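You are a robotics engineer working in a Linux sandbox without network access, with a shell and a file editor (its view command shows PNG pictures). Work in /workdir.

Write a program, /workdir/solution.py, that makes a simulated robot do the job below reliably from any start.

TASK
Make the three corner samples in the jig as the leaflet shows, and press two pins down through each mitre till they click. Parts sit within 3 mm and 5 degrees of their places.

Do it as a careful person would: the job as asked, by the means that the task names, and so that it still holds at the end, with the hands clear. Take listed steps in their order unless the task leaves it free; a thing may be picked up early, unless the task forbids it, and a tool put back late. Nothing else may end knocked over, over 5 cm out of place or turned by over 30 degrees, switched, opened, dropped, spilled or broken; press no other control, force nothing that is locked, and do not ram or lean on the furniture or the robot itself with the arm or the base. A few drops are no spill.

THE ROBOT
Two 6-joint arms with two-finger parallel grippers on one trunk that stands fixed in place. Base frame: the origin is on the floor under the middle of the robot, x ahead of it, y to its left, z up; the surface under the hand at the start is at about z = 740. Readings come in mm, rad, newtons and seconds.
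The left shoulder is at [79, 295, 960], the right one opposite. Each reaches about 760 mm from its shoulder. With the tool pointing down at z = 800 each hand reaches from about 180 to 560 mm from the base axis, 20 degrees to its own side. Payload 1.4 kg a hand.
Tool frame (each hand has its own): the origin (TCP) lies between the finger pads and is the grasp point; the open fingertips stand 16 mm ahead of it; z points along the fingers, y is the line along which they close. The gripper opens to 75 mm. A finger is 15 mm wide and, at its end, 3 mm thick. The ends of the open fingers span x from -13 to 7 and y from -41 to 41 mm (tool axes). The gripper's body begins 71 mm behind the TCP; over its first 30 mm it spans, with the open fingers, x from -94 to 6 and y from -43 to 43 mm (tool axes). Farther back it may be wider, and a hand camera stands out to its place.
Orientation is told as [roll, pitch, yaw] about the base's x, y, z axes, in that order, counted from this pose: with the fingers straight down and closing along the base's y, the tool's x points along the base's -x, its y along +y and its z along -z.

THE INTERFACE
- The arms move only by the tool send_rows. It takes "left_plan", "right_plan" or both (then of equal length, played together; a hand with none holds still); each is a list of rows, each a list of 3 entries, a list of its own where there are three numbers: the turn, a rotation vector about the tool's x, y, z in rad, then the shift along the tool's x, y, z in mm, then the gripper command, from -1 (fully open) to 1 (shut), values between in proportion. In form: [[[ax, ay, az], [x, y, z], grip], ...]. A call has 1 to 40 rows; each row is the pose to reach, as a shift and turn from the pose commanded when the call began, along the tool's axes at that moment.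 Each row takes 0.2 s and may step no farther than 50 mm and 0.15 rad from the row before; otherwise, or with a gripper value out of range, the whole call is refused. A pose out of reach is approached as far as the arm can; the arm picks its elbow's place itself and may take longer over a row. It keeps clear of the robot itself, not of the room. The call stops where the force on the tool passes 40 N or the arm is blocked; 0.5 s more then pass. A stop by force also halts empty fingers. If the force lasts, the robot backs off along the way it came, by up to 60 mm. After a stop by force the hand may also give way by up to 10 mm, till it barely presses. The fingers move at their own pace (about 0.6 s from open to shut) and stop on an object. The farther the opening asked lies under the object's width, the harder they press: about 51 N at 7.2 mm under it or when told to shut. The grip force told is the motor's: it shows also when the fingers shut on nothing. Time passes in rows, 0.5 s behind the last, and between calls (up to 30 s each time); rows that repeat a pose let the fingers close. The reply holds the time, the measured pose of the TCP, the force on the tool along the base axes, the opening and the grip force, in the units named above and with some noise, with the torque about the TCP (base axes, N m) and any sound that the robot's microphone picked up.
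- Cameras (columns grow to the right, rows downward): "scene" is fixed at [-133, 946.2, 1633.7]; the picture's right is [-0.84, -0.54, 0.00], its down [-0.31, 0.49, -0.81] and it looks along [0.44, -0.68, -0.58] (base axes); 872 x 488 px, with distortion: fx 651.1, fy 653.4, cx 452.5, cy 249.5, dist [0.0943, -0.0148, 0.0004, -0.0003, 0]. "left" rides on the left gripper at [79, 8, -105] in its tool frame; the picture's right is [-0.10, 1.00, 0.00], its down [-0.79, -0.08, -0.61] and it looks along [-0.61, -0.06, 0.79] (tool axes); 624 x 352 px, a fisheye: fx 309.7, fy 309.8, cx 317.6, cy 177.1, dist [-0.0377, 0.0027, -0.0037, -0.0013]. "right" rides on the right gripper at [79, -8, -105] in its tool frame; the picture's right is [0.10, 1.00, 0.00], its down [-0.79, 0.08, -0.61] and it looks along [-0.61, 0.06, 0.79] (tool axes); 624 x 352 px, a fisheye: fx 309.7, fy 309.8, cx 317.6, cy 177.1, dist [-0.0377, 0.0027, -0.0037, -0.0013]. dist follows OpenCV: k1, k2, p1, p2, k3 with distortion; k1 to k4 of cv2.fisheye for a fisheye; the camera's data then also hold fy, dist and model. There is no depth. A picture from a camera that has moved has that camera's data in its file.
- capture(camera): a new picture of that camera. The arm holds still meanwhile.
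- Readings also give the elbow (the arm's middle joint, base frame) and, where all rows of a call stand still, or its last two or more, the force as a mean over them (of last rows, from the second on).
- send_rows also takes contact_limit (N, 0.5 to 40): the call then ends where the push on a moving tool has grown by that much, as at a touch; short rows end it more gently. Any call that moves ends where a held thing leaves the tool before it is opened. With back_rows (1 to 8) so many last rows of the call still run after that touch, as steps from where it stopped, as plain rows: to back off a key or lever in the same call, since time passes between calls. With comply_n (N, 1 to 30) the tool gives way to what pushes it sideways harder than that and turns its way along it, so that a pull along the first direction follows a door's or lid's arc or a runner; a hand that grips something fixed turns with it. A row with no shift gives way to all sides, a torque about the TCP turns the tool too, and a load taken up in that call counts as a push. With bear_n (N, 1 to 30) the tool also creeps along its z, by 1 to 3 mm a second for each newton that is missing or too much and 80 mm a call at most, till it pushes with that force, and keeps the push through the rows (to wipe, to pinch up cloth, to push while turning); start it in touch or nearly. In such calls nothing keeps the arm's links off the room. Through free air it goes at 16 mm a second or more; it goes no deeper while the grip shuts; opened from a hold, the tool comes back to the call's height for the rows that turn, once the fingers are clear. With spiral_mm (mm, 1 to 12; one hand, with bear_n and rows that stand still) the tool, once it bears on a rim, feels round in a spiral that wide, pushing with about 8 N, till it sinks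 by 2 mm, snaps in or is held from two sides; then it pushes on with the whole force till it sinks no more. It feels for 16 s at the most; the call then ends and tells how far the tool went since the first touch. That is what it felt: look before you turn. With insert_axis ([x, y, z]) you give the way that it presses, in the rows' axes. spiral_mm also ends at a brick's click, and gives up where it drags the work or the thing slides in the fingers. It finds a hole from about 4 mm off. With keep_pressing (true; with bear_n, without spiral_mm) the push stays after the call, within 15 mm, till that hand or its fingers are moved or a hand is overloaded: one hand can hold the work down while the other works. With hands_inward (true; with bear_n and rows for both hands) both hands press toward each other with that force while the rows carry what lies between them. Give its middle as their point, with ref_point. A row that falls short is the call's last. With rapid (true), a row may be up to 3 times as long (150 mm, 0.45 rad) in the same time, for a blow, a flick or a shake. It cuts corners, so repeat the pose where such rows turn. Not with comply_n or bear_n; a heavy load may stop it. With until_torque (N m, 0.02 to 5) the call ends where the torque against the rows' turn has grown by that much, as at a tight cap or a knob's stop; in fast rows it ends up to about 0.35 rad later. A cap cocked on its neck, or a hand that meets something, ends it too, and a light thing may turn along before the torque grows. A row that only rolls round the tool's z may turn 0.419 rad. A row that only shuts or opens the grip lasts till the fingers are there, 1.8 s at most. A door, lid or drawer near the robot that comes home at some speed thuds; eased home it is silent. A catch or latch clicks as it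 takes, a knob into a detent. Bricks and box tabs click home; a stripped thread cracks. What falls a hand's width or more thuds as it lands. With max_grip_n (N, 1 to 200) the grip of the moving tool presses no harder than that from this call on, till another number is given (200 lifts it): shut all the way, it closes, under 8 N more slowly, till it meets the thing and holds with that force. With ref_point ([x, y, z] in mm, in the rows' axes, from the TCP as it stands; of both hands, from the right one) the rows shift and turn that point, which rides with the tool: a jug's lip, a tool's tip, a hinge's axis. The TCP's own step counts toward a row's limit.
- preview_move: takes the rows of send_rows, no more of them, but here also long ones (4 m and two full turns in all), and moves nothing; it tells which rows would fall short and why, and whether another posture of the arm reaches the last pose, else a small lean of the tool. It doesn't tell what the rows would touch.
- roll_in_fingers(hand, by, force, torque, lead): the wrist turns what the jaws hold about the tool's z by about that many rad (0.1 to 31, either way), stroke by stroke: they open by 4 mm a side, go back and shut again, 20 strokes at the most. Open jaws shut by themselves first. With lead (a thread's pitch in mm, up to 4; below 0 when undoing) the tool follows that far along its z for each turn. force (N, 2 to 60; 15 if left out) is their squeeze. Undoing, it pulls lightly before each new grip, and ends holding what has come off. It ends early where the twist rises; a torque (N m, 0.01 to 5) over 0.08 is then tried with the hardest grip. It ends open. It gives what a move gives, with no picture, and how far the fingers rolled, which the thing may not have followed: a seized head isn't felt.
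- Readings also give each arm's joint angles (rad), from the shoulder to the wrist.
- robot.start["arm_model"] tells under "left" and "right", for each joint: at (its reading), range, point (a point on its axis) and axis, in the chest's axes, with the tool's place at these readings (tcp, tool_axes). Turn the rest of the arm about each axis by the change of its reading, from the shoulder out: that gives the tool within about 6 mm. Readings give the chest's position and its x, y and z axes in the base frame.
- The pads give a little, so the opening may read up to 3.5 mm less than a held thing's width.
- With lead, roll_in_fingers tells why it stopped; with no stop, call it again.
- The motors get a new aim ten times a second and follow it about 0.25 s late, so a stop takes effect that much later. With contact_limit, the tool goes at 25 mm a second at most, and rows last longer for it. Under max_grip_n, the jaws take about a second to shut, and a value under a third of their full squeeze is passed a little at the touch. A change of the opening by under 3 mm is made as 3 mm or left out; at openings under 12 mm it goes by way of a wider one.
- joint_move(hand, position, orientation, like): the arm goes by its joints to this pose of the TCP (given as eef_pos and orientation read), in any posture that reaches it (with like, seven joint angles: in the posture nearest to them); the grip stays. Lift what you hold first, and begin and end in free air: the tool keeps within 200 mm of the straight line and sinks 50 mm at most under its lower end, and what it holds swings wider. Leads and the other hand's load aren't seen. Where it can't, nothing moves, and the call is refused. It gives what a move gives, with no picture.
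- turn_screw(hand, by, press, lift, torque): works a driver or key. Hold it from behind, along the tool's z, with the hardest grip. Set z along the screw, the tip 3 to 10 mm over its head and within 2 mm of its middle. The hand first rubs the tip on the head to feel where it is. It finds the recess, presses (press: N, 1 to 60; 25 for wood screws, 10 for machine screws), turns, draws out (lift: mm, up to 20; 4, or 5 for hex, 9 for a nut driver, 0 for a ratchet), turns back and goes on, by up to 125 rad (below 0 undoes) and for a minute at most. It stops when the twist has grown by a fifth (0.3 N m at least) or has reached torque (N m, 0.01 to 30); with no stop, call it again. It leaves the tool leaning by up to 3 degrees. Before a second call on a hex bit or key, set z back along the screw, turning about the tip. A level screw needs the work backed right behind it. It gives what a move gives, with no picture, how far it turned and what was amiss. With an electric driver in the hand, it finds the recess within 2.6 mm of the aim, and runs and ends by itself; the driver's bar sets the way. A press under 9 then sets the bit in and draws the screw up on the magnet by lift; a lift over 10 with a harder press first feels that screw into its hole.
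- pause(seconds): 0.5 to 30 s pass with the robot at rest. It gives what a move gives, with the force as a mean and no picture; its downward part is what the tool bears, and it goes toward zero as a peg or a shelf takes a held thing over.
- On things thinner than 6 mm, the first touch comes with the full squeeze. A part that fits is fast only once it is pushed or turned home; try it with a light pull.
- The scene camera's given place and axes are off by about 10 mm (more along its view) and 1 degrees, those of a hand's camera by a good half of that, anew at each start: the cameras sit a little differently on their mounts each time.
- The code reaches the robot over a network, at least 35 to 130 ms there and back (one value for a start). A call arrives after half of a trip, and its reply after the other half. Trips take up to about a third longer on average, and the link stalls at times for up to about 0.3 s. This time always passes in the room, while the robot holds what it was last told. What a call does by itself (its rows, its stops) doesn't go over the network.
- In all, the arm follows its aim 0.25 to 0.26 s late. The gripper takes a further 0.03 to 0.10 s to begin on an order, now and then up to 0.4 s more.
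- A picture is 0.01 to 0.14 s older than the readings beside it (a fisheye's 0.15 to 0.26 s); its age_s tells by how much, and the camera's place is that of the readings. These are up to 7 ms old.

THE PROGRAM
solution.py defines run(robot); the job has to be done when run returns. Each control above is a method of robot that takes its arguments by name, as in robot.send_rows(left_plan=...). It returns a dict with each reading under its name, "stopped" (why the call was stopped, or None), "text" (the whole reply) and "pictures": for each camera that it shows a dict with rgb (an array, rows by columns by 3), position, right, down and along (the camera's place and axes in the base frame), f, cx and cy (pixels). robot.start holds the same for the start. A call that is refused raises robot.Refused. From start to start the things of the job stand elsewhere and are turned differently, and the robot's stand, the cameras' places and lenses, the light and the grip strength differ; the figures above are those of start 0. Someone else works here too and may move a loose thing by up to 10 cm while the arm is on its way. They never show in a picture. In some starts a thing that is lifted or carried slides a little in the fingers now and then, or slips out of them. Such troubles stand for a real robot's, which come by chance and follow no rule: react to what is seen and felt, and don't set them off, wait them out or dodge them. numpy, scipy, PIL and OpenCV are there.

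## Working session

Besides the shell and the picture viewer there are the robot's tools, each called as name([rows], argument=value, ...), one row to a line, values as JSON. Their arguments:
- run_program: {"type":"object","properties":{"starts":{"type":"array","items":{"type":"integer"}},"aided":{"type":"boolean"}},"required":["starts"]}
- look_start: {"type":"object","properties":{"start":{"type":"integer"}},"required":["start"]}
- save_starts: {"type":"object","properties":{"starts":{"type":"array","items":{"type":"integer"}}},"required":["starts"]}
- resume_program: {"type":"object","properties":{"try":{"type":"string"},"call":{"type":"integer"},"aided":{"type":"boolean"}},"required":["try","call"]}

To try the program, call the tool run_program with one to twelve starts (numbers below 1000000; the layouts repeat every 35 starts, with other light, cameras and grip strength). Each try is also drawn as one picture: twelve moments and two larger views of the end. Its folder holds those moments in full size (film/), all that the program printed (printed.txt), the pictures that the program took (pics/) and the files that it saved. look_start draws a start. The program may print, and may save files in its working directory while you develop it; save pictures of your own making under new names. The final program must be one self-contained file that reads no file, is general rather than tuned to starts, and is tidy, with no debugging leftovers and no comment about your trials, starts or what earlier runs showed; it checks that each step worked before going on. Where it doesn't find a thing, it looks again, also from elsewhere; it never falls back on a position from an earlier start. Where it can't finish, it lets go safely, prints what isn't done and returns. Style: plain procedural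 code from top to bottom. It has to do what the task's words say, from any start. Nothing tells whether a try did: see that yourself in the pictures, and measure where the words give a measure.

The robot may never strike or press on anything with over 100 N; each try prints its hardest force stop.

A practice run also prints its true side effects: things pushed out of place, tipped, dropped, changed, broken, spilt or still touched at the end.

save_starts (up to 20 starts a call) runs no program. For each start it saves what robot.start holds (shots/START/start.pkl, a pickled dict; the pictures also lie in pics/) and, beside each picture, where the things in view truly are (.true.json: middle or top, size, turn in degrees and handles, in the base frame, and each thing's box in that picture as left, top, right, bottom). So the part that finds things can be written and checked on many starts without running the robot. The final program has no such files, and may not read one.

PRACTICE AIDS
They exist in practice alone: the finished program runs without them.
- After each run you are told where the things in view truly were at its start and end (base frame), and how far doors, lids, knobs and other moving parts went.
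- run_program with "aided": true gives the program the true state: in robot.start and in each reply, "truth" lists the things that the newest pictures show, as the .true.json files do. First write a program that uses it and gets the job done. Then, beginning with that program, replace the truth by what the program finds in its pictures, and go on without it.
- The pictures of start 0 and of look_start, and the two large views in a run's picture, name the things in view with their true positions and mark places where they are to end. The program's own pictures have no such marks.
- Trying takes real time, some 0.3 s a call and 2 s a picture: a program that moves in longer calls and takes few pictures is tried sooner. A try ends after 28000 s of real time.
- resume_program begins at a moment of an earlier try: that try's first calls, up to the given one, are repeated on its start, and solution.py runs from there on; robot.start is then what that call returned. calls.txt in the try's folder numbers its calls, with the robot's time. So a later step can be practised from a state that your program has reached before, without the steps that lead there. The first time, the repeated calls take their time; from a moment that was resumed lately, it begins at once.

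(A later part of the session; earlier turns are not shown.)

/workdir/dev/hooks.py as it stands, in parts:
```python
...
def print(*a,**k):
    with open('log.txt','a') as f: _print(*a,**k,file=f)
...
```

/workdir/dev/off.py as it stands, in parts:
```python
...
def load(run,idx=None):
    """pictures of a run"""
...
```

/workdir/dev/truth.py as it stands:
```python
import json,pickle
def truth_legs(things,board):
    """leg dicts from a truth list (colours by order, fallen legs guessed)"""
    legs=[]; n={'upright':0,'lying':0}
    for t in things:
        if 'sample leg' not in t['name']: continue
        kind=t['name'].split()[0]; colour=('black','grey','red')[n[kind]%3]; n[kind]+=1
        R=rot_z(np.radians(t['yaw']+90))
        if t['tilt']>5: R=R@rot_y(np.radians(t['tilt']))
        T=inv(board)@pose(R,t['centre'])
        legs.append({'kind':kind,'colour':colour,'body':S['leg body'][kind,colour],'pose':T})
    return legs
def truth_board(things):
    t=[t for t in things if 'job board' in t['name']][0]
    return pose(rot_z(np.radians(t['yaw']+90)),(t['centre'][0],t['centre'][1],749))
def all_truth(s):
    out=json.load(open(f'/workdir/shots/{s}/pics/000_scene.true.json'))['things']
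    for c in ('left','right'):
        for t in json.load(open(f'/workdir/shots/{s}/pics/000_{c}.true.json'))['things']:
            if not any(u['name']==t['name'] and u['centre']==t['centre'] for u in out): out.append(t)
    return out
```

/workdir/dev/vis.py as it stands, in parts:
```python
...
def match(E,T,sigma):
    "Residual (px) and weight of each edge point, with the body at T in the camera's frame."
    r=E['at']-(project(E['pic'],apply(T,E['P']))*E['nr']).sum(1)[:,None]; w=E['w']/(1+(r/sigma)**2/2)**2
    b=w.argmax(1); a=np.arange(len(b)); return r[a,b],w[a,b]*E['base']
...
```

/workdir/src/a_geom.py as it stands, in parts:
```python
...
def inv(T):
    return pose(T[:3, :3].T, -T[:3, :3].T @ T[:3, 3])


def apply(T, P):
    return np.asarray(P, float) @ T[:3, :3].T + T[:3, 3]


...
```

```bash
cd /workdir; ./lg 050_start486 150 | awk '/^pin/{p=1} p{print}' | grep -v -E "^ (leg|odd|gap|hole|head) " | head -40; cat dev/hooks.py
```

```text
pin ('grey', 0) ('right', array([0.6 , 0.29, 0.51])) t 1791 
 take 20.0 gap 2.6 [2.26 -0.88 11.49]
 ready True False [1.7 0. 11.23] [13.97 -0.17 33. ] lean 0.06 room 7.0 | err [-0.3 0.2 0.8] t25 est t21
 aimed 1 178 [0.21 0.07] | [-1.4 -1. 28. ] t2
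 held [-0.39 -0.22 0. ] | err [0.9 0.7 -0.6] t2 est t2
 dip 179 [-1.04 -0.55 -6.54] [-2. -0.9 -0.1] | [-1.4 -1. 18. ] t2
 sink 0 [-1.11 0.03 17.55] [2. 0.8 3.3] | [-0.4 0. 18. ] t1
 sink 1 [-1.24 -0.03 17.55] [2.7 1.3 3.2] | [-0.4 0. 18. ] t1
 sink 2 [-0.76 -0.69 17.5 ] [-2.5 -1. 3.2] | [-0.4 -1. 18. ] t2
 sink 3 [-0.89 -0.6 17.26] [3.1 1.01 6.76] | [-0.4 -1. 17. ] t1
 sink 4 [-0.72 -0.63 17.27] [1.3 1.8 1.7] | [-0.4 -1. 17. ] t2
 sink 5 [-0.34 -0.26 17. ] [-1.32 -0.74 7.55] | [-0.4 0. 17. ] t2
 sink 6 [-0.09 -0.18 17.09] [-2.1 -1.8 2.9] | [0.6 0. 17. ] t3
 sink 7 [-0.93 -0.46 16.98] [2.63 0.95 8.66] | [-0.4 -1. 17. ] t2
 sink 8 [-0.2 -0.54 16.98] [-2.8 -1.1 4.8] | [0.6 -1. 17. ] t2
 sink 9 [-0.06 -0.48 16.98] [-2.48 -1.27 10.71] | [0.6 -1. 17. ] t2
 sink 10 [2.74 1.81 16.4 ] [1.8 -0.4 1.8] | [1.6 1. 17. ] t12
 sink 11 [3.99 2.6 15.92] [0.66 0.95 10.27] | [2.6 1. 17. ] t16
 sink 12 [4.46 2.63 16.02] [-3.4 -1.4 3.3] | [2.6 1. 17. ] t16
 sink 13 [4.04 2.57 15.81] [3.01 1.96 12.01] | [1.6 1. 17. ] t16
 sink 14 [2.99 2.47 16.01] [2.3 1.8 0.6] | [1.6 1. 17. ] t15
 sink 15 [3.62 2.87 15.86] [-1.96 -0.95 12.41] | [1.6 1. 17. ] t16
 sink 16 [5.47 3.29 15.8 ] [1.1 0.7 3.1] | [3.6 1. 17. ] t18
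 sink 17 [5.06 3.27 15.59] [1.47 0.24 11.84] | [2.6 1. 17. ] t18
 sink 18 [5. 2.71 15.84] [-2.9 0.1 2.1] | [2.6 1. 17. ] t18
 sink 19 [4.96 3.1 15.49] [-1.04 -1.17 10.76] | [2.6 1. 16. ] t18
 sink 20 [4.59 3.78 15.68] [3.1 1. 3.1] | [2.6 2. 17. ] t18
 sink 21 [5.09 3.43 15.42] [-0.72 0.22 12.82] | [2.6 1. 16. ] t18
 sink 22 [6.12 3.41 15.52] [-2.7 -2.2 2.2] | [3.6 1. 17. ] t19
 sink 23 [5.58 3.45 15.23] [2.65 1.65 11.82] | [2.6 1. 16. ] t19
 ready True True [1.93 0. 11.73] [20.64 -0.78 28.3 ] lean 0.03 room 6.6 | err [-1. -0. 0.] t45 est t40
 aimed 2 209 [0.49 0.26] | 
 feel 210 [-0.33 -0.13 3.83] | err [0. 0.5 -1.2] t7 est t3
 feel 211 [-0.24 -0.08 2.83] | err [0.1 0.5 -1.2] t7 est t3
 feel 212 [0.67 0.3 1.72] | err [0. -0.1 -1.3] t7 est t3
 feel 213 [1.06 0.42 1.28] | err [0.4 0. -0.7] t7 est t3
 ready True False [1.29 -0. 12.9 ] [20.09 -0.96 29.45] lean 0.04 room 6.3 | err [0.2 0.2 -1.5] t46 est t41
 aimed 2 218 [0.38 0.29] | [-2.4 0. 32. ] t15
 held [-0.39 -0.22 0. ] | err [2.6 0.5 -1.6] t15 est t3
 dip 219 [0.33 0.1 3.94] [-2.6 -0.5 1.9] | [-1.4 0. 30. ] t15
import pickle,time,sys
cv2.setNumThreads(1)
np.set_printoptions(precision=2,suppress=True,linewidth=200)
DEV=dict(n=0)
_locate=locate
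def locate(hand,picture,strained=False):
    t=time.process_time(); e=tool_now(hand); p=_locate(hand,picture,strained); DEV['n']+=1; DEV['T']=p['tool']; x=offset(p['tool'],e)
    d={k:v for k,v in p.items() if k not in('soft','own')}; a=S[hand]
    pickle.dump(dict(pic=d,hand=hand,tag=DEV.get('tag',''),gap=a['gap'],mount=a['mount'],q=a['q'],holds=a['holds'] and (a['holds'].get('kind'),a['holds'].get('colour')),grasp=a.get('grasp'),board=S['board'],jig=S['jig'],
        legs=[(l['kind'],l['colour'],l['pose']) for l in S['legs']],truth=DEV.get('truth')),open('c%03d.pkl'%DEV['n'],'wb'))
    if DEV.get('v',1): print('  pic',DEV['n'],hand[0],'%.2f %d'%(p['fit']['score'],p['fit']['due']),x[:3],x[3:]*1e3,'%.1fs'%(time.process_time()-t))
    return p
def capture(camera):
    r=listen(S['robot'].capture(camera=camera)); DEV['truth']=r.get('truth'); dev_board(DEV['truth'])
    if S['reply']['clock']>DEV.get('cap',1e9): raise TimeoutError
    return prepared(r['pictures'][camera])
def deg(T): return Rotation.from_matrix(T[:3,:3]).as_euler('xyz',degrees=True)
def go(hand,T,step=35):
    q=joints_for(hand,T); ok=follow(hand,between(hand,S[hand]['q'],q,step))
    if not ok: print('GO',S['reply']['stopped'],S['reply']['text'][:200])
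def extra(): return ' | '.join(l for l in S['reply']['text'].split('\n') if not l.startswith(('left_','right_','chest','clock','left joints','right joints')))
_print=print
def print(*a,**k):
    with open('log.txt','a') as f: _print(*a,**k,file=f)
def resumed(robot,path):
    S.clear(); S.update(pickle.load(open('/workdir/runs/'+path+'/S.pkl','rb'))); S['robot']=robot; S['reply']=robot.start; build_models()
    for l in S['legs']: l['body']=S['leg body'][l['kind'],l['colour']]
def save_state():
    pickle.dump({k:v for k,v in S.items() if k not in('robot','reply')},open('S.pkl','wb'))
def pin_truth(name):
    if not DEV.get('aided'): return ''
    h=np.array([JIG_X,STATION_Y[name[0]]+HOLES_Y[name[1]],SAMPLE_TOP]); ps=[(apply(DEV['B'],t['centre'])-h+(0,0,12.5),t['tilt']) for t in DEV['truth'] or [] if t['name']=='corner pin']
    ps=[p for p in ps if norm(p[0][:2])<6]
    return '| '+' '.join('%s t%d'%(p.round(1),t) for p,t in ps)
note=print
def mm(x): return np.round(x*[1,1,1,1e3,1e3,1e3],1)
def describe(leg,m):
    T=tools_at(m['from'],m['grasp']); G=tools_at(m['to'],m['grasp'])
    return '%s n%d c%.1f w%.0f skew%.1f from %s %s to %s %s %s'%(m['hand'],m['moves'],m['cost'],m['width'],m['from']['cost'],T[:3,3].round(),T[:3,2],G[:3,3].round(),G[:3,2],'seat%.1f'%m['to']['cost'] if 'seat' in m['to'] else 'rest')
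exec(open('/workdir/dev/truth.py').read())
def peek(hand):
    if DEV.get('aided'): DEV['truth']=S['robot'].capture(camera=hand).get('truth')
def legtruth(hand,leg=None):
    if not DEV.get('aided'): return ''
    if hand: peek(hand)
    leg=DEV['leg']=leg or S[hand]['holds'] or DEV['leg']; B=DEV['B']; at=held_pose(hand)[:3,3] if leg['pose'] is None else leg['pose'][:3,3]
    ts=[t for t in DEV['truth'] if leg['kind'] in t['name']]
    if not ts: return 'unseen'
    t=min(ts,key=lambda t:norm(apply(B,t['centre'])-at)); j=[u for u in DEV['truth'] if 'jig' in u['name']]
    return '| true %s y%d t%d %s'%((apply(B,t['centre'])-seat(leg)[:3,3]-(-.4,0,.5)).round().astype(int),t['yaw']+90,t['tilt'],' '.join('JIG %s %d'%((apply(B,u['centre'])-(60,0,49)).round().astype(int),u['tilt']) for u in j if u['tilt'] or norm(apply(B,u['centre'])[:2]-(60,0))>1.5))
def start_dev(robot):
    DEV['v']=0; dev_board(robot.start.get('truth'))
def dev_board(th):
    if th and 'B' not in DEV and any('board' in t['name'] for t in th): DEV.update(aided=True,B=inv(truth_board(th)))
_send=send; DEV['sends']=[]
def send(hand,aims,**k):
    a=S[hand]; before=(a['aim'].copy(),a['q'].copy()); ok=_send(hand,aims,**k)
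    DEV['sends'].append((hand,sys._getframe(1).f_code.co_name,len(aims),*before,a['aim'].copy(),a['q'].copy(),DEV['n'],DEV.get('tag'),a['force'])); return ok
def save_sends(): pickle.dump(DEV['sends'],open('sends.pkl','wb'))

DEV['hole']=('red',0)
def loose_truth(found=None,tool=None,pin=None):
    if not DEV.get('aided'): return ''
    at=found['head']+12.5*found['shank'] if found else apply(tool,(pin['head']+pin['tip'])/2) if pin else DEV['T'][:3,3]
    ts=[(apply(DEV['B'],t['centre']),t) for t in DEV['truth'] or [] if t['name']=='corner pin']
    if not ts: return '| unseen'
    c,t=min(ts,key=lambda x:norm(x[0]-at)); way=found['shank'] if found else tool[:3,:3]@unit(pin['tip']-pin['head']) if pin else UP
    return '| true %s t%d d %s along %.1f est t%.0f'%(c.round(1),t['tilt'],(at-c).round(1),(at-c)@way,np.degrees(np.arccos(-way[2])))
def held_truth(pin):
    if not DEV.get('aided'): return ''
    tool=DEV['T']; at=apply(tool,(pin['head']+pin['tip'])/2); ts=[(apply(DEV['B'],t['centre']),t) for t in DEV['truth'] or [] if t['name']=='corner pin']
    ts=[x for x in ts if norm(x[0]-at)<15]
    if not ts: return '|'
    c,t=min(ts,key=lambda x:norm(x[0]-at)); return '| err %s t%d est t%.0f'%((at-c).round(1),t['tilt'],np.degrees(np.arccos(-(tool[:3,:3]@unit(pin['tip']-pin['head']))[2])))
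```

```bash
cd /workdir; grep -n "STOP" runs/050_start486/log.txt | sed -E 's/ +/ /g' | awk '{print substr($0,1,60), "...", substr($0,length($0)-60)}'; grep -h "left the tool" runs/049_*/log.txt runs/050_*/log.txt | grep STOP | sed -E 's/ +/ /g' | awk '{print $2,$6, substr($0,length($0)-30)}' ; for r in runs/049_* runs/050_*; do echo $r $(grep -c "STOP.*left the tool" $r/log.txt) $(grep -c "  LOST" $r/log.txt) $(grep -c "PIN LOST" $r/log.txt); done
```

```text
41: STOP right stopped in row 4 (right hand): the held thing ... commanded pose is now the measured one [-131.82 -17.27 45.07]
48: STOP right stopped in row 4 (right hand): the held thing ... commanded pose is now the measured one [-139.36 -20.65 43.4 ]
118: STOP left stopped in row 29 (left hand): the held thing ...  commanded pose is now the measured one [-113.09 69.02 97.93]
132: STOP right stopped in row 4 (right hand): the held thin ... ommanded pose is now the measured one [-121.98 -248.37 60.07]
right 7 ured one [-132.89 -94.07 98.61]
right 8 ed one [-145.58 -104.18 104.01]
right 4 red one [ -39.87 -238.18 58.73]
left 25 sured one [ 6.99 -61.65 233.63]
left 16 asured one [-135.52 89.6 79.1 ]
left 4 asured one [-24.79 58.86 32.45]
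right 4 ured one [-131.82 -17.27 45.07]
right 4 ured one [-139.36 -20.65 43.4 ]
left 29 sured one [-113.09 69.02 97.93]
right 4 red one [-121.98 -248.37 60.07]
runs/049_start421 0 0 0
runs/049_start422 0 0 0
runs/049_start426 1 0 1
runs/049_start429 0 0 0
runs/049_start430 1 0 1
runs/049_start434 0 0 0
runs/049_start435 1 1 0
runs/049_start437 1 1 0
runs/049_start439 0 0 0
runs/049_start440 0 0 0
runs/049_start443 0 0 0
runs/049_start448 1 0 1
runs/050_start456 1 0 3
runs/050_start473 0 0 0
runs/050_start476 0 0 0
runs/050_start477 0 0 0
runs/050_start479 0 0 0
runs/050_start480 0 0 0
runs/050_start482 0 0 0
runs/050_start484 0 0 0
runs/050_start485 0 0 0
runs/050_start486 4 4 0
runs/050_start487 0 0 0
runs/050_start489 0 0 0
```

View /workdir/runs/050_start486/film.png

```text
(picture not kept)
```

```bash
cd /workdir; cat > t142.py <<'E'
exec(open('dev/off.py').read())
run=sys.argv[1]; a,b=int(sys.argv[2]),int(sys.argv[3]); y0=float(sys.argv[4])
th=[t for f in sorted(glob.glob(f'runs/{run}/c0[01]*.pkl')) for t in pickle.load(open(f,'rb'))['truth'] or []]; B=inv(truth_board(th))
last=None
for n in range(a,b):
    d=pickle.load(open(f'runs/{run}/c{n:03d}.pkl','rb'))
    s=' '.join('%s%s y%d t%d ft%s'%(t['name'][0],t['centre'],t['yaw'],t['tilt'],t.get('foot_top_z')) for t in d['truth'] or [] if 'sample leg' in t['name'] and abs(apply(B,t['centre'])[1]-y0)<50 and abs(apply(B,t['centre'])[0]-60)<30)
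    if s!=last: print(n,d['hand'][0],s)
    last=s
print(inv(B)[:3,3])
E
python t142.py 050_start486 140 330 10 | head -50; sed -n 1,106p src/c_models.py
```

```text
140 r u[590.0, -47.0, 811.0] y-90 t0 ft[761.0, 861.0] l[587.0, -81.0, 872.0] y-90 t37 ft[853.0, 890.0]
141 r u[590.0, -47.0, 811.0] y-90 t0 ft[761.0, 861.0]
142 r u[590.0, -47.0, 811.0] y-90 t0 ft[761.0, 861.0] l[588.0, -81.0, 867.0] y-90 t8 ft[850.0, 884.0]
143 r u[590.0, -47.0, 811.0] y-90 t0 ft[761.0, 861.0] l[590.0, -82.0, 846.0] y-90 t0 ft[831.0, 861.0]
159 l u[590.0, -47.0, 811.0] y-90 t0 ft[761.0, 861.0] l[590.0, -83.0, 846.0] y-90 t0 ft[831.0, 861.0]
178 r u[590.0, -48.0, 811.0] y-90 t0 ft[761.0, 861.0] l[591.0, -83.0, 846.0] y-90 t0 ft[831.0, 861.0]
179 r u[590.0, -47.0, 811.0] y-90 t0 ft[761.0, 861.0] l[590.0, -83.0, 846.0] y-90 t5 ft[830.0, 862.0]
181 r u[591.0, -47.0, 811.0] y-90 t1 ft[761.0, 861.0] l[591.0, -83.0, 846.0] y-90 t1 ft[831.0, 861.0]
183 r u[591.0, -47.0, 811.0] y-90 t1 ft[761.0, 861.0] l[591.0, -83.0, 846.0] y-90 t0 ft[831.0, 861.0]
186 r u[591.0, -47.0, 811.0] y-90 t1 ft[761.0, 861.0] l[591.0, -83.0, 846.0] y-89 t0 ft[831.0, 861.0]
188 r u[591.0, -47.0, 811.0] y-90 t0 ft[761.0, 861.0] l[591.0, -83.0, 846.0] y-89 t0 ft[831.0, 861.0]
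189 r u[591.0, -47.0, 811.0] y-90 t1 ft[761.0, 861.0] l[591.0, -83.0, 846.0] y-89 t0 ft[831.0, 861.0]
191 r u[590.0, -47.0, 811.0] y-90 t0 ft[761.0, 861.0] l[591.0, -82.0, 846.0] y-90 t1 ft[831.0, 861.0]
192 r u[591.0, -47.0, 811.0] y-89 t0 ft[761.0, 861.0] l[591.0, -82.0, 847.0] y-90 t4 ft[830.0, 863.0]
193 r u[591.0, -47.0, 811.0] y-89 t1 ft[761.0, 861.0] l[591.0, -82.0, 847.0] y-90 t5 ft[830.0, 863.0]
194 r u[591.0, -47.0, 811.0] y-89 t0 ft[761.0, 861.0] l[590.0, -83.0, 847.0] y-90 t4 ft[830.0, 863.0]
195 r u[590.0, -47.0, 811.0] y-89 t0 ft[761.0, 861.0] l[591.0, -83.0, 847.0] y-89 t3 ft[831.0, 863.0]
196 r u[590.0, -47.0, 811.0] y-89 t0 ft[761.0, 861.0] l[591.0, -82.0, 847.0] y-89 t4 ft[830.0, 863.0]
197 r u[591.0, -47.0, 811.0] y-89 t1 ft[761.0, 861.0] l[591.0, -82.0, 847.0] y-90 t6 ft[830.0, 865.0]
198 r u[591.0, -47.0, 811.0] y-89 t1 ft[761.0, 861.0] l[591.0, -82.0, 847.0] y-89 t6 ft[830.0, 865.0]
199 r u[591.0, -47.0, 811.0] y-89 t1 ft[761.0, 861.0] l[591.0, -83.0, 847.0] y-89 t6 ft[830.0, 864.0]
200 r u[591.0, -47.0, 811.0] y-89 t1 ft[761.0, 861.0] l[591.0, -82.0, 847.0] y-89 t6 ft[830.0, 864.0]
201 r u[590.0, -47.0, 811.0] y-89 t1 ft[761.0, 862.0] l[591.0, -82.0, 848.0] y-89 t6 ft[830.0, 865.0]
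202 r u[591.0, -47.0, 811.0] y-89 t1 ft[761.0, 861.0] l[591.0, -82.0, 847.0] y-89 t7 ft[830.0, 865.0]
203 r u[591.0, -47.0, 811.0] y-89 t1 ft[761.0, 861.0] l[591.0, -82.0, 848.0] y-90 t7 ft[830.0, 865.0]
204 r u[591.0, -47.0, 811.0] y-89 t1 ft[761.0, 861.0] l[591.0, -82.0, 847.0] y-89 t7 ft[830.0, 865.0]
206 r u[590.0, -47.0, 811.0] y-90 t1 ft[761.0, 862.0] l[589.0, -83.0, 850.0] y-89 t39 ft[832.0, 868.0]
217 r u[590.0, -47.0, 811.0] y-90 t1 ft[761.0, 862.0] l[589.0, -83.0, 850.0] y-89 t39 ft[833.0, 868.0]
219 r u[590.0, -47.0, 811.0] y-90 t1 ft[761.0, 862.0] l[590.0, -83.0, 850.0] y-89 t36 ft[832.0, 868.0]
220 r u[590.0, -47.0, 811.0] y-90 t1 ft[761.0, 862.0] l[590.0, -83.0, 851.0] y-89 t36 ft[832.0, 869.0]
222 r u[590.0, -47.0, 811.0] y-90 t1 ft[761.0, 862.0] l[589.0, -83.0, 850.0] y-89 t37 ft[833.0, 868.0]
224 r u[590.0, -47.0, 811.0] y-90 t1 ft[761.0, 862.0] l[589.0, -83.0, 850.0] y-89 t36 ft[833.0, 868.0]
227 r u[590.0, -47.0, 811.0] y-90 t1 ft[761.0, 862.0] l[589.0, -83.0, 850.0] y-89 t37 ft[833.0, 868.0]
228 r u[590.0, -47.0, 811.0] y-90 t1 ft[761.0, 862.0] l[589.0, -83.0, 850.0] y-89 t37 ft[833.0, 867.0]
230 r u[590.0, -47.0, 811.0] y-90 t1 ft[761.0, 862.0] l[589.0, -83.0, 850.0] y-89 t37 ft[833.0, 868.0]
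234 r u[590.0, -47.0, 811.0] y-90 t1 ft[761.0, 862.0] l[590.0, -83.0, 851.0] y-89 t36 ft[832.0, 869.0]
235 r u[590.0, -47.0, 811.0] y-90 t1 ft[761.0, 862.0] l[590.0, -83.0, 851.0] y-90 t35 ft[832.0, 869.0]
237 r u[590.0, -47.0, 811.0] y-90 t1 ft[761.0, 862.0] l[589.0, -83.0, 850.0] y-90 t37 ft[833.0, 868.0]
241 r u[590.0, -47.0, 811.0] y-90 t1 ft[761.0, 862.0] l[590.0, -83.0, 850.0] y-89 t36 ft[833.0, 868.0]
250 r u[590.0, -47.0, 811.0] y-90 t1 ft[761.0, 862.0] l[589.0, -83.0, 850.0] y-89 t37 ft[833.0, 868.0]
258 r u[590.0, -47.0, 811.0] y-90 t1 ft[761.0, 862.0] l[589.0, -83.0, 850.0] y-89 t39 ft[832.0, 868.0]
259 r u[590.0, -47.0, 811.0] y-90 t1 ft[761.0, 862.0] l[589.0, -83.0, 850.0] y-89 t39 ft[833.0, 868.0]
260 r u[591.0, -47.0, 811.0] y-90 t1 ft[761.0, 862.0] l[590.0, -82.0, 851.0] y-92 t35 ft[833.0, 869.0]
262 r u[591.0, -47.0, 811.0] y-90 t1 ft[761.0, 862.0] l[590.0, -82.0, 851.0] y-91 t35 ft[833.0, 868.0]
263 r u[591.0, -47.0, 811.0] y-90 t1 ft[761.0, 862.0] l[589.0, -83.0, 850.0] y-90 t37 ft[833.0, 868.0]
284 r u[591.0, -47.0, 811.0] y-90 t1 ft[761.0, 862.0] l[589.0, -83.0, 850.0] y-89 t39 ft[833.0, 868.0]
287 r u[591.0, -47.0, 811.0] y-90 t1 ft[761.0, 862.0] l[589.0, -83.0, 850.0] y-89 t39 ft[832.0, 868.0]
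291 r u[591.0, -47.0, 811.0] y-90 t1 ft[761.0, 862.0] l[589.0, -83.0, 850.0] y-89 t38 ft[833.0, 868.0]
292 r u[591.0, -47.0, 811.0] y-90 t1 ft[761.0, 862.0] l[589.0, -83.0, 850.0] y-89 t39 ft[832.0, 868.0]
295 r u[590.0, -47.0, 811.0] y-90 t1 ft[761.0, 861.0] l[589.0, -83.0, 851.0] y-89 t41 ft[833.0, 868.0]


# ---------------------------------------------------------------- the things of the job

LEG_COLOURS = ('red', 'grey', 'black')
STATION_Y = {'red': -125.0, 'grey': 0.0, 'black': 125.0}
BEADS = {'red': 'gold', 'grey': 'grey', 'black': 'silver'}
LEG_AXES = {'upright': [0, 1, 2], 'lying': [0, 2, 1]}  # the axes along its thickness, its width and its length
JIG_X = 60.4
POCKET_RIM, CHANNEL_RIM, SAMPLE_TOP = 56.4, 98.7, 111.5
HOLES_Y = (43.0, 34.0)  # along a lying leg, from its middle
PIN_PLACES = [np.array([-60.0, 100.0 - 40 * k, 25.0]) for k in range(6)]  # the tops of their heads
PIN_LENGTH = 25.0


def wall(axis, a0, a1, inner, outer, z0, z1):
    """A wall along an axis, with a lead-in on its inner side."""
    lead = inner + 2.1 * np.sign(outer - inner)
    return prism(axis, a0, a1, [(inner, z0), (outer, z0), (outer, z1), (lead, z1), (inner, z1 - 2.3)])


def board_body():
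    wood = [box(-71.8, -47.6, -112.2, 112.2, 0, 11.6)]
    for x, inward in ((6.1, 1), (114.4, -1)):
        for s in (1, -1):
            wood += [box(x, x + 30.3 * inward, 204.2 * s, 198.9 * s, 0, 5.7),
                     box(x, x + 5.3 * inward, 198.9 * s, 173.9 * s, 0, 5.7)]
    for x, y in ((-90, 300), (-5, 370), (80, 335)):
        for s in (1, -1):
            wood += [wall(0, x - 17.4, x + 17.4, y + 15.1 * s, y + 23.1 * s, 0, 21.8),
                     wall(1, y - 15.1, y + 15.1, x + 9.4 * s, x + 17.4 * s, 0, 21.8),
                     wall(1, -368.2, -290.5, x + 0.4 + 9.4 * s, x + 0.4 + 17.4 * s, 0, 24.7)]
        wood += [wall(0, x - 9, x + 9.8, -360.2, -368.2, 0, 24.7), box(x - 9, x + 9.8, -360.2, -290.5, 0, 7.1),
                 box(x + 2.3, x + 9.8, -360.2, -290.5, 7.1, 13.4)]
    flat = [(box(-164.5, 164.5, -429.6, 429.6, -9, 0), 'blue'), (box(-215, 420, -440, 440, -40, -9), 'green')]
    return make_body(flat + [(corners, 'wood') for corners in wood])


def jig_body():
    x, half, outer = JIG_X, 9.43, 17.4
    wood, patches = [box(15.5, 104.7, -194.9, 194.9, 0, 11.4)], []
    for colour, y in STATION_Y.items():
        wood += [wall(0, x - outer, x + outer, y + 50.3, y + 58.2, 11.4, POCKET_RIM),
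                 box(x - outer, x + outer, y - 57.9, y + 19.7, 11.4, 81.4),
                 box(x + 1.95, x + half, y - 50, y + 19.7, 81.4, 87.3),
                 wall(0, x - half, x + half, y - 50, y - 57.9, 81.4, CHANNEL_RIM)]
        for s in (1, -1):
            wood += [wall(1, y + 19.7, y + 50.3, x + half * s, x + outer * s, 11.4, POCKET_RIM),
                     wall(1, y - 57.9, y + 19.7, x + half * s, x + outer * s, 81.4, CHANNEL_RIM)]
        patches.append((box(20.5, 36.5, y - 25, y + 15, 11.4, 11.7), 'black' if colour == 'black' else colour + ' patch'))
    return make_body([(corners, 'wood') for corners in wood] + patches)


def leg_body(kind, colour):
    """A leg about its middle, with the axes that it has in the jig."""
    order = LEG_AXES[kind]
    profile = ([(0, 0), (23.8, 0), (23.8, 15.4), (20.7, 17.7), (0, 17.7)],
               [(23.8, 8), (29.8, 8), (29.8, 11), (23.8, 15.4)])  # (from the outer face, from the back)
    body = make_body([(np.array([(9 - v, 15 - u, a) for u, v in part for a in (-50, 50 - u)])[:, order], colour)
                      for part in profile], step=2.5)
    back, outer, end = np.moveaxis(body['planes'][:, :, order], -1, 0)
    if colour == 'red':
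        body['material'][(back > 0.9) | (outer < -0.9)] = MATERIAL['brown']
    body['material'][0, (back[0] < -0.7) & (outer[0] < -0.4)] = MATERIAL[BEADS[colour]]
    body['material'][np.abs(end) > 0.5] = MATERIAL['cut']
    return body


def seat(leg):
    """Where a leg belongs."""
    y = STATION_Y[leg['colour']]
    middle = (JIG_X, y + 35, SAMPLE_TOP - 50) if leg['kind'] == 'upright' else (JIG_X, y, SAMPLE_TOP - 15)
    return S['jig'] @ shift(middle)


def finger_body(side):
    # Each section: z, the near and the far edge's x, the pad's y at those edges, and the back's y.
    sections = [(16, 6.5, -5.9, 0, 0, 2.8), (-10.7, 6.4, -28.5, 0, 0.7, 7.6), (-40.7, 6.5, -56.3, 1.4, 2.8, 20),
                (-53, 6.8, -80, 2, 3.6, 23.2)]
    rings = [np.array([(near, a, z), (near, back, z), (far, b, z), (far, b + 0.7 * (back - a), z)]) * [1, side, 1]
             for z, near, far, a, b, back in sections]
    return dict(make_body([(np.vstack(pair), 'hand') for pair in zip(rings, rings[1:])], step=2.5), **{'outline only': True})


def build_models():
    S['board body'], S['jig body'] = board_body(), jig_body()
    S['leg body'] = {(kind, colour): leg_body(kind, colour) for kind in ('upright', 'lying') for colour in LEG_COLOURS}
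    S['finger body'] = {side: finger_body(side) for side in (1, -1)}
    S['root body'] = {side: make_body([(box(-94, 9, 2 * side, 25 * side, -75, -53.01), 'hand')], 8) for side in (1, -1)}
    S['palm body'] = make_body([(box(-96, 14, -50, 50, -100, -66), 'hand')], 8)
    S['pin body'] = make_body([(box(-2, 2, -2, 2, -PIN_LENGTH, 0), 'hand')])
    S['pin fan body'] = make_body([(prism(1, -1, 1, [(-24, 10), (27, 10), (25, 24), (14, 35), (0, 38), (-17, 31)]), 'hand')], 3)
    S['housing body'] = make_body([(box(*sides), 'hand') for sides in (
        (-99, 14, -52, 52, -104, -53), (-81, -7, -37, 37, -205, -104), (14, 65, -16, 16, -122, -94),
        (61, 105, -26, 26, -134, -88))], 12)
    S['shelf body'] = make_body([(box(-200, 150, -420, 420, 600, 905), 'hand')], 12)
    S['room body'] = make_body([(box(-215, 700, -900, 900, -60, -9), 'green'), (box(-215, 0, 495, 680, -9, 25), 'hand')], 12)
    S['leaflet body'] = make_body([(prism(1, -212, 212, [(-2, -9), (190, -9), (190, 256), (126, 256)]), 'hand')], 12)
    S['unseen body'] = make_body([(box(-215, 260, -470, 520, -9, 100), 'green')])
    S['grasps'] = {kind: leg_grasps(kind) for kind in LEG_AXES}


def hand_items(T, gap):
    """The fingers, their roots and the palm of a tool at T."""
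    return [(S[part][side], T @ shift((0, side * gap / 2, 0))) for part in ('finger body', 'root body')
            for side in (1, -1)] + [(S['palm body'], T)]
```

```bash
cd /workdir; cat > t143.py <<'E'
import glob,re,sys
for f in sorted(glob.glob('runs/04[4-9]_*/log.txt')+glob.glob('runs/05*/log.txt')):
    seqs=[];cur=None;name=None
    for l in open(f):
        if l.startswith('pin '): name=l.split()[1][2]+l.split()[2][0]+l.split()[3][2]
        m=re.match(r'\s+sink (\d+) \[\s*(\S+)\s+(\S+)\s+(\S+?)\s*\]',l)
        if m:
            if m[1]=='0': cur=[name]; seqs.append(cur)
            cur.append(float(m[4]))
    if seqs: print(f[5:-8],len(seqs),' '.join('%s:%d(%.0f>%.0f)'%(s[0],len(s)-1,s[min(4,len(s)-1)],s[-1]) for s in seqs if len(s)>7))
E
python t143.py
```

```text
044_start351 14 g0r:8(16>11) r1r:15(16>11) b1l:24(16>15)
044_start352 6 g0r:10(16>11)
044_start353 6 r1r:12(16>11)
044_start357 7 b0l:24(17>16) b0l:10(15>13) r1r:8(16>12)
044_start360 6 g0l:10(16>11)
044_start362 6 r0r:7(16>11) g1l:8(16>13)
044_start364 6 g0l:7(16>11) b0l:10(16>10) r1r:10(16>13) b1l:24(17>15)
044_start365 6 r1r:12(16>12)
044_start366 14 g0l:24(20>18) g0l:24(16>15) r1r:18(16>11)
044_start369 6 r0r:7(16>12) g0r:10(17>11) r1r:9(16>10) b1l:19(16>13)
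044_start376 6 g0l:7(17>13) b0l:9(16>12) b1l:17(16>13)
044_start383 20 r0r:9(16>10) g0l:7(16>11) b0l:24(17>17) b0l:8(15>9) r1r:24(16>15) r1r:9(19>12) g1l:9(16>11)
046_start353 6 
046_start357 6 r0r:9(17>11)
046_start362 6 r0r:12(16>10)
046_start364 2 
046_start366 6 r1r:9(16>13) b1l:13(16>13)
046_start383 6 
046_start385 6 r0r:11(16>13) g1l:15(16>10) b1l:16(15>12)
046_start389 6 r0r:7(16>10) r1r:9(16>13) b1l:7(16>13)
046_start390 6 r0r:13(16>11) g0l:11(16>12)
046_start393 6 r0r:10(16>10) g0l:16(16>9) r1r:15(16>10)
046_start396 7 r0r:24(18>17) g0l:24(17>17) g0l:11(20>2) g0l:24(15>15) g0l:24(16>15) g0l:24(15>16)
046_start398 6 g0r:7(16>8) b0r:7(17>13) r1r:7(16>11) g1r:7(16>12)
049_start421 4 
049_start422 6 r0r:11(18>13) b0l:18(17>8)
049_start426 6 
049_start429 6 
049_start430 6 
049_start434 6 
049_start435 6 b0l:18(17>8)
049_start437 6 b0l:11(17>12)
049_start439 6 
049_start440 6 
049_start443 6 r0r:18(17>9)
049_start448 6 b0l:18(17>7)
050_start456 4 
050_start476 6 
050_start477 6 r0r:18(17>8)
050_start479 6 r0r:12(17>8)
050_start480 6 
050_start482 6 
050_start484 6 
050_start485 6 
050_start486 4 g0r:24(17>15)
050_start487 6 
050_start489 6 
```

```bash
cd /workdir; cat > t144.py <<'E'
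import glob,re,sys
for f in sorted(glob.glob('runs/049_*/log.txt')+glob.glob('runs/05*/log.txt')):
    seqs=[];cur=None;name=None;last=None
    for l in open(f):
        if l.startswith('pin '): name=l.split()[1][2]+l.split()[2][0]+l.split()[3][2]
        m=re.match(r'\s+dip (\d+) ',l)
        if m: last=int(m[1])
        m=re.match(r'\s+sink (\d+) \[\s*(\S+)\s+(\S+)\s+(\S+?)\s*\].*t(\d+)',l)
        if m:
            if m[1]=='0': cur=[(name,last)]; seqs.append(cur)
            cur.append(tuple(map(float,m.groups()[1:])))
    for s in seqs:
        if len(s)>9: print(f[5:-8],s[0],' '.join('%d:(%.0f,%.0f,%.1f)'%(k,*x[:3]) for k,x in enumerate(s[1:]) if k>=2 and k%2==0 or k>len(s)-3))
E
python t144.py
```

```text
049_start422 ('r0r', 87) 2:(-1,-1,17.8) 4:(-2,-0,17.7) 6:(0,0,17.6) 8:(-1,-0,17.3) 10:(-1,2,13.4)
049_start422 ('b0l', 147) 2:(-1,-0,17.4) 4:(-1,-0,17.1) 6:(-0,-0,17.1) 8:(-1,-0,17.0) 10:(-0,0,16.9) 12:(1,-0,16.8) 14:(-1,-0,16.9) 16:(2,1,16.2) 17:(-1,1,8.2)
049_start435 ('b0l', 141) 2:(-0,0,17.2) 4:(-1,0,17.2) 6:(-0,1,17.2) 8:(-1,0,17.2) 10:(-2,1,17.2) 12:(0,0,17.2) 14:(-2,1,17.2) 16:(1,2,16.5) 17:(-1,1,8.0)
049_start437 ('b0l', 135) 2:(-1,-0,17.7) 4:(-1,-0,17.4) 6:(-0,0,17.3) 8:(-1,-0,17.1) 10:(-2,1,11.8)
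049_start443 ('r0r', 96) 2:(-1,-1,17.4) 4:(-1,-1,17.4) 6:(-1,-1,17.3) 8:(-1,-1,17.1) 10:(-2,-0,17.2) 12:(-0,-1,17.1) 14:(-2,-1,17.0) 16:(1,1,17.9) 17:(-1,-0,8.7)
049_start448 ('b0l', 214) 2:(-0,1,16.9) 4:(-1,1,16.8) 6:(-0,2,16.7) 8:(-1,1,16.4) 10:(-1,2,16.3) 12:(1,1,16.2) 14:(-1,1,16.2) 16:(2,3,15.0) 17:(0,2,7.4)
050_start477 ('r0r', 129) 2:(-1,-1,17.3) 4:(-1,-1,17.3) 6:(-0,-0,17.3) 8:(-1,-1,17.3) 10:(-1,-0,17.3) 12:(-0,-0,17.3) 14:(-3,-0,17.2) 16:(1,1,18.4) 17:(-2,1,7.7)
050_start479 ('r0r', 72) 2:(-1,-0,17.5) 4:(-1,-0,17.0) 6:(-0,-0,17.0) 8:(-1,-1,17.0) 10:(-1,2,16.0) 11:(-1,0,8.4)
050_start486 ('g0r', 179) 2:(-1,-1,17.5) 4:(-1,-1,17.3) 6:(-0,-0,17.1) 8:(-0,-1,17.0) 10:(3,2,16.4) 12:(4,3,16.0) 14:(3,2,16.0) 16:(5,3,15.8) 18:(5,3,15.8) 20:(5,4,15.7) 22:(6,3,15.5) 23:(6,3,15.2)
```

```bash
cd /workdir; sed 's/np.float64//g' runs/050_start473/log.txt | awk '/^lying/{p=1} p{print}' | grep -v -E "^ +(leg|odd|gap|slid|grasp) " | sed -E 's/ +/ /g; s/\[ /[/g' | cut -c1-150 | head -75
```

```text
lying red t 535 right n1 c6.2 w18 skew0.0 from [-139. -77. 35.] [0.09 0.49 -0.87] to [56. -140. 122.] [0.12 0.5 -0.86] seat1.7
 found 1 73 missing []
lying red t 589 left n3 c39.2 w30 skew0.0 from [-128. -76. 20.] [-0.14 -0.63 -0.77] to [-120. 251. 52.] [-0. -0.77 -0.64] rest
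 open | true [-178 364 -47] y262 t90 
 rests 78 0.30 156 [0.2 -1.9 -1.3 -5.7 3. 6.6]
lying red t 640 left n2 c34.2 w18 skew0.0 from [-121. 239. 61.] [0.17 0. -0.98] to [-120. 243. 61.] [-0. -0.17 -0.98] rest
 open | true [-180 366 -47] y269 t90 
 rests 83 0.64 135 [0.1 0.7 0.6 -3.3 -1.3 1.8]
lying red t 666 left n1 c31.2 w18 skew0.0 from [-120. 260. 87.] [0. -0.77 -0.64] to [51. -88. 120.] [0.31 -0.64 -0.7 ] seat23.8
 above [14. -9.1 26.3 -35.6 -61.1 -3.1]
 down tilt 24 lift 6.8 [5.41 -3.69 11.43] [-0.6 0.7 2.9] | true [-3 2 6] y0 t27 
 down tilt 24 lift 6.8 [5.52 -2.43 11.06] [-1.1 -0.7 2.1] | true [-3 3 6] y0 t27 
 down tilt 24 lift 6.8 [6. -3.44 12.69] [0.3 0.9 1. ] | true [-3 3 6] y0 t27 
 above [-1.7 -9.7 22.2 -24.4 18.2 -21.8]
 down tilt 24 lift 6.8 [0.53 -11.1 38.01] [-9.8 4.5 7.1] | true [-24 3 9] y-2 t23 
 down tilt 24 lift 6.8 [-13.49 -0.27 15.24] [-1.2 -1. 1.2] | true [-23 7 9] y-1 t22 
 down tilt 24 lift 6.8 [-13.8 0.38 15.14] [-2.7 2.6 2.5] | true [-23 8 9] y-1 t22 
 slid? 0.23 0.26
 above [10.3 -5.9 19.1 -35.2 -50.2 -0.5]
 down tilt 24 lift 6.8 [13.93 -8.77 17.73] [3.7 -1.3 4.3] | true [-1 2 5] y0 t26 
 down tilt 24 lift 6.8 [13.64 -7.49 21.56] [1.7 -2.4 3. ] | true [-2 3 6] y0 t26 
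 down tilt 24 lift 6.8 [10.08 -5.11 14.82] [4.2 -2.5 1.3] | true [-2 3 6] y0 t26 
 slid? 0.29 0.32
 above [-3.8 -0.8 8.5 -14.5 13.9 -7.6]
 down tilt 24 lift 6.8 [-14.68 7.6 -29.47] [-5. 2.6 -0.9] | true [-28 17 -37] y-1 t20 
 open | true [-88 24 -82] y13 t180 
 sits 96 [0.16 0.15 0.05 0.05 0.16 0.04] [1 0 0 0 0 0] [-0.3 -0.1 -1.3 2. -3.4 -4. ] | true [-88 24 -82] y13 t180 
 sits 97 [0.19 0.15 0.08 0.06 0.12 0.06] [1 0 0 0 0 0] [-0.2 0. -1.6 -0.5 -12. -1.1] | true [-88 24 -82] y13 t180 
 sits 98 [0.13 0.09 0.06 0.11 0.09 0.06] [1 0 0 0 0 0] [0. 0.3 -1.7 0.8 -10.1 -1.8] | true [-88 24 -82] y13 t180 
 sits 99 [0.18 0.18 0.03 0.1 0.14 0.08] [1 0 0 0 0 0] [-0.3 -0.1 -1.1 2.5 -1.9 -5. ] | true [-88 24 -82] y13 t180 
 sits 100 [0.07 0.17 0.07 0.06 0.1 0.08] [1 0 0 0 0 0] [-0.1 -0.1 0.4 -1.5 7.3 -5.9] | true [-88 24 -82] y13 t180 
 sits 101 [0.15 0.14 0.1 0.05 0.07 0.07] [1 0 0 0 0 0] [-0.1 -0.1 -1.5 3.6 -8.5 -1.3] | true [-88 24 -82] y13 t180 
 found 1 105 missing []
lying red t 883 right n3 c37.3 w18 skew0.0 from [-23. -121. 24.] [-0.04 0.17 -0.98] to [-135. -104. 24.] [0.12 -0.13 -0.98] rest
 slid? 0.29 0.29
 open | true [-181 4 -82] y223 t180 
 rests 110 0.46 141 [0.1 0.1 -0. 0.9 9.8 -2.5]
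lying red t 927 right n2 c34.1 w18 skew0.0 from [-116. -125. 22.] [-0.34 0.37 -0.87] to [-120. 233. 56.] [0. 0.87 -0.5 ] rest
 slid? 0.34 0.34
 open | true [-178 364 -47] y269 t90 
 rests 115 0.36 87 [1. -0.7 0.2 13.1 -4.9 -9.5]
lying red t 960 left n1 c29.9 w18 skew0.0 from [-118. 258. 87.] [-0.01 -0.77 -0.64] to [51. -88. 120.] [0.31 -0.64 -0.7 ] seat23.8
 other destination
 open | true [-180 363 -47] y269 t90 
 rests 120 0.46 127 [-0.5 -1.1 -0.8 8.7 2.5 0.1]
 found 1 124 missing []
lying red t 1046 left n1 c35.6 w18 skew0.0 from [-120. 257. 87.] [-0.01 -0.77 -0.64] to [50. -88. 120.] [0.36 -0.64 -0.68] seat29.6
 above [0.4 1.4 7.4 -0.9 -0.1 -8.9]
 down tilt 28 lift 6.8 [2.88 -0.46 -0.65] [-1.6 0.7 0.3] | true [2 2 6] y0 t28 
 down tilt 28 lift 6.8 [-0.56 -0.31 -1.59] [-0.3 0. 2.9] | true [-1 1 5] y0 t28 
 lean | true [-1 1 5] y0 t28 
 free 21.1 | true [0 -1 4] y0 t36 
 tip [-10.96 -94.14 99.26] [-8.3 -94.93 110.42] | true [2 -1 8] y-4 t22 
 tip [-10.96 -94.14 99.26] [-9.2 -93.78 120.71] | true [0 -1 4] y0 t39 
 open | true [0 -1 4] y0 t39 
 sits 131 [0.15 0.09 0.11 0.43 0.16 0.07] [1 0 0 0 0 0] [-0.7 0.2 -0.9 -1.4 -16.6 -2.4] | true [0 -1 4] y0 t39 
lying grey t 1122 right n2 c10.9 w18 skew0.0 from [-107. -411. 28.] [-0. 0. -1.] to [-120. -180. 28.] [-0. -0. -1.] rest
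 open | true [-181 -180 -82] y39 t0 
 rests 136 0.73 94 [-0.2 0.3 0.6 -9.3 -2.8 1.6]
lying grey t 1148 right n1 c7.9 w18 skew0.0 from [-93. -214. 35.] [-0.21 0.27 -0.94] to [56. -44. 122.] [0.13 0.34 -0.93] seat1.7
 slid? 0.69 0.72
 slid? 0.55 0.70
 above [-0.5 0.8 9. 1.9 1.4 -3.7]
 down tilt 8 lift 5.6 [1.67 1.64 -2.04] [3.2 0.5 2. ] | true [0 2 6] y0 t8 
 lean | true [2 2 13] y0 t9 
 free 21.1 | true [0 2 7] y4 t18 
 tip [-11.29 -40.17 110.03] [-11.15 -41. 109.85] | true [0 2 7] y5 t20 
 tip [-11.29 -40.17 110.03] [-6.97 -40.54 121.54] | true [1 2 9] y7 t10 
 open | true [0 -1 4] y0 t38 
 sits 143 [0.38 0.1 0.17 0.54 0.17 0.22] [1 0 0 0 0 0] [-0.3 -0.1 -0.5 2.6 -0.4 4.9] | true [0 -1 4] y0 t38 
lying grey t 1186 right n2 c12.5 w18 skew0.0 from [47. 26. 117.] [0.57 0.35 -0.74] to [-97. -107. 35.] [0.3 0.17 -0.94] rest
 open | true [-182 -119 -82] y-60 t0 
 rests 148 0.75 82 [-1.2 -0.2 0.4 -10. -25.8 -0.8]
lying grey t 1215 right n1 c7.7 w18 skew0.0 from [-162. -143. 34.] [0.56 0.32 -0.77] to [56. -47. 121.] [0.11 0.64 -0.76] seat1.7
 above [-1.7 -0.3 3. -8.2 17.8 -0.7]
```

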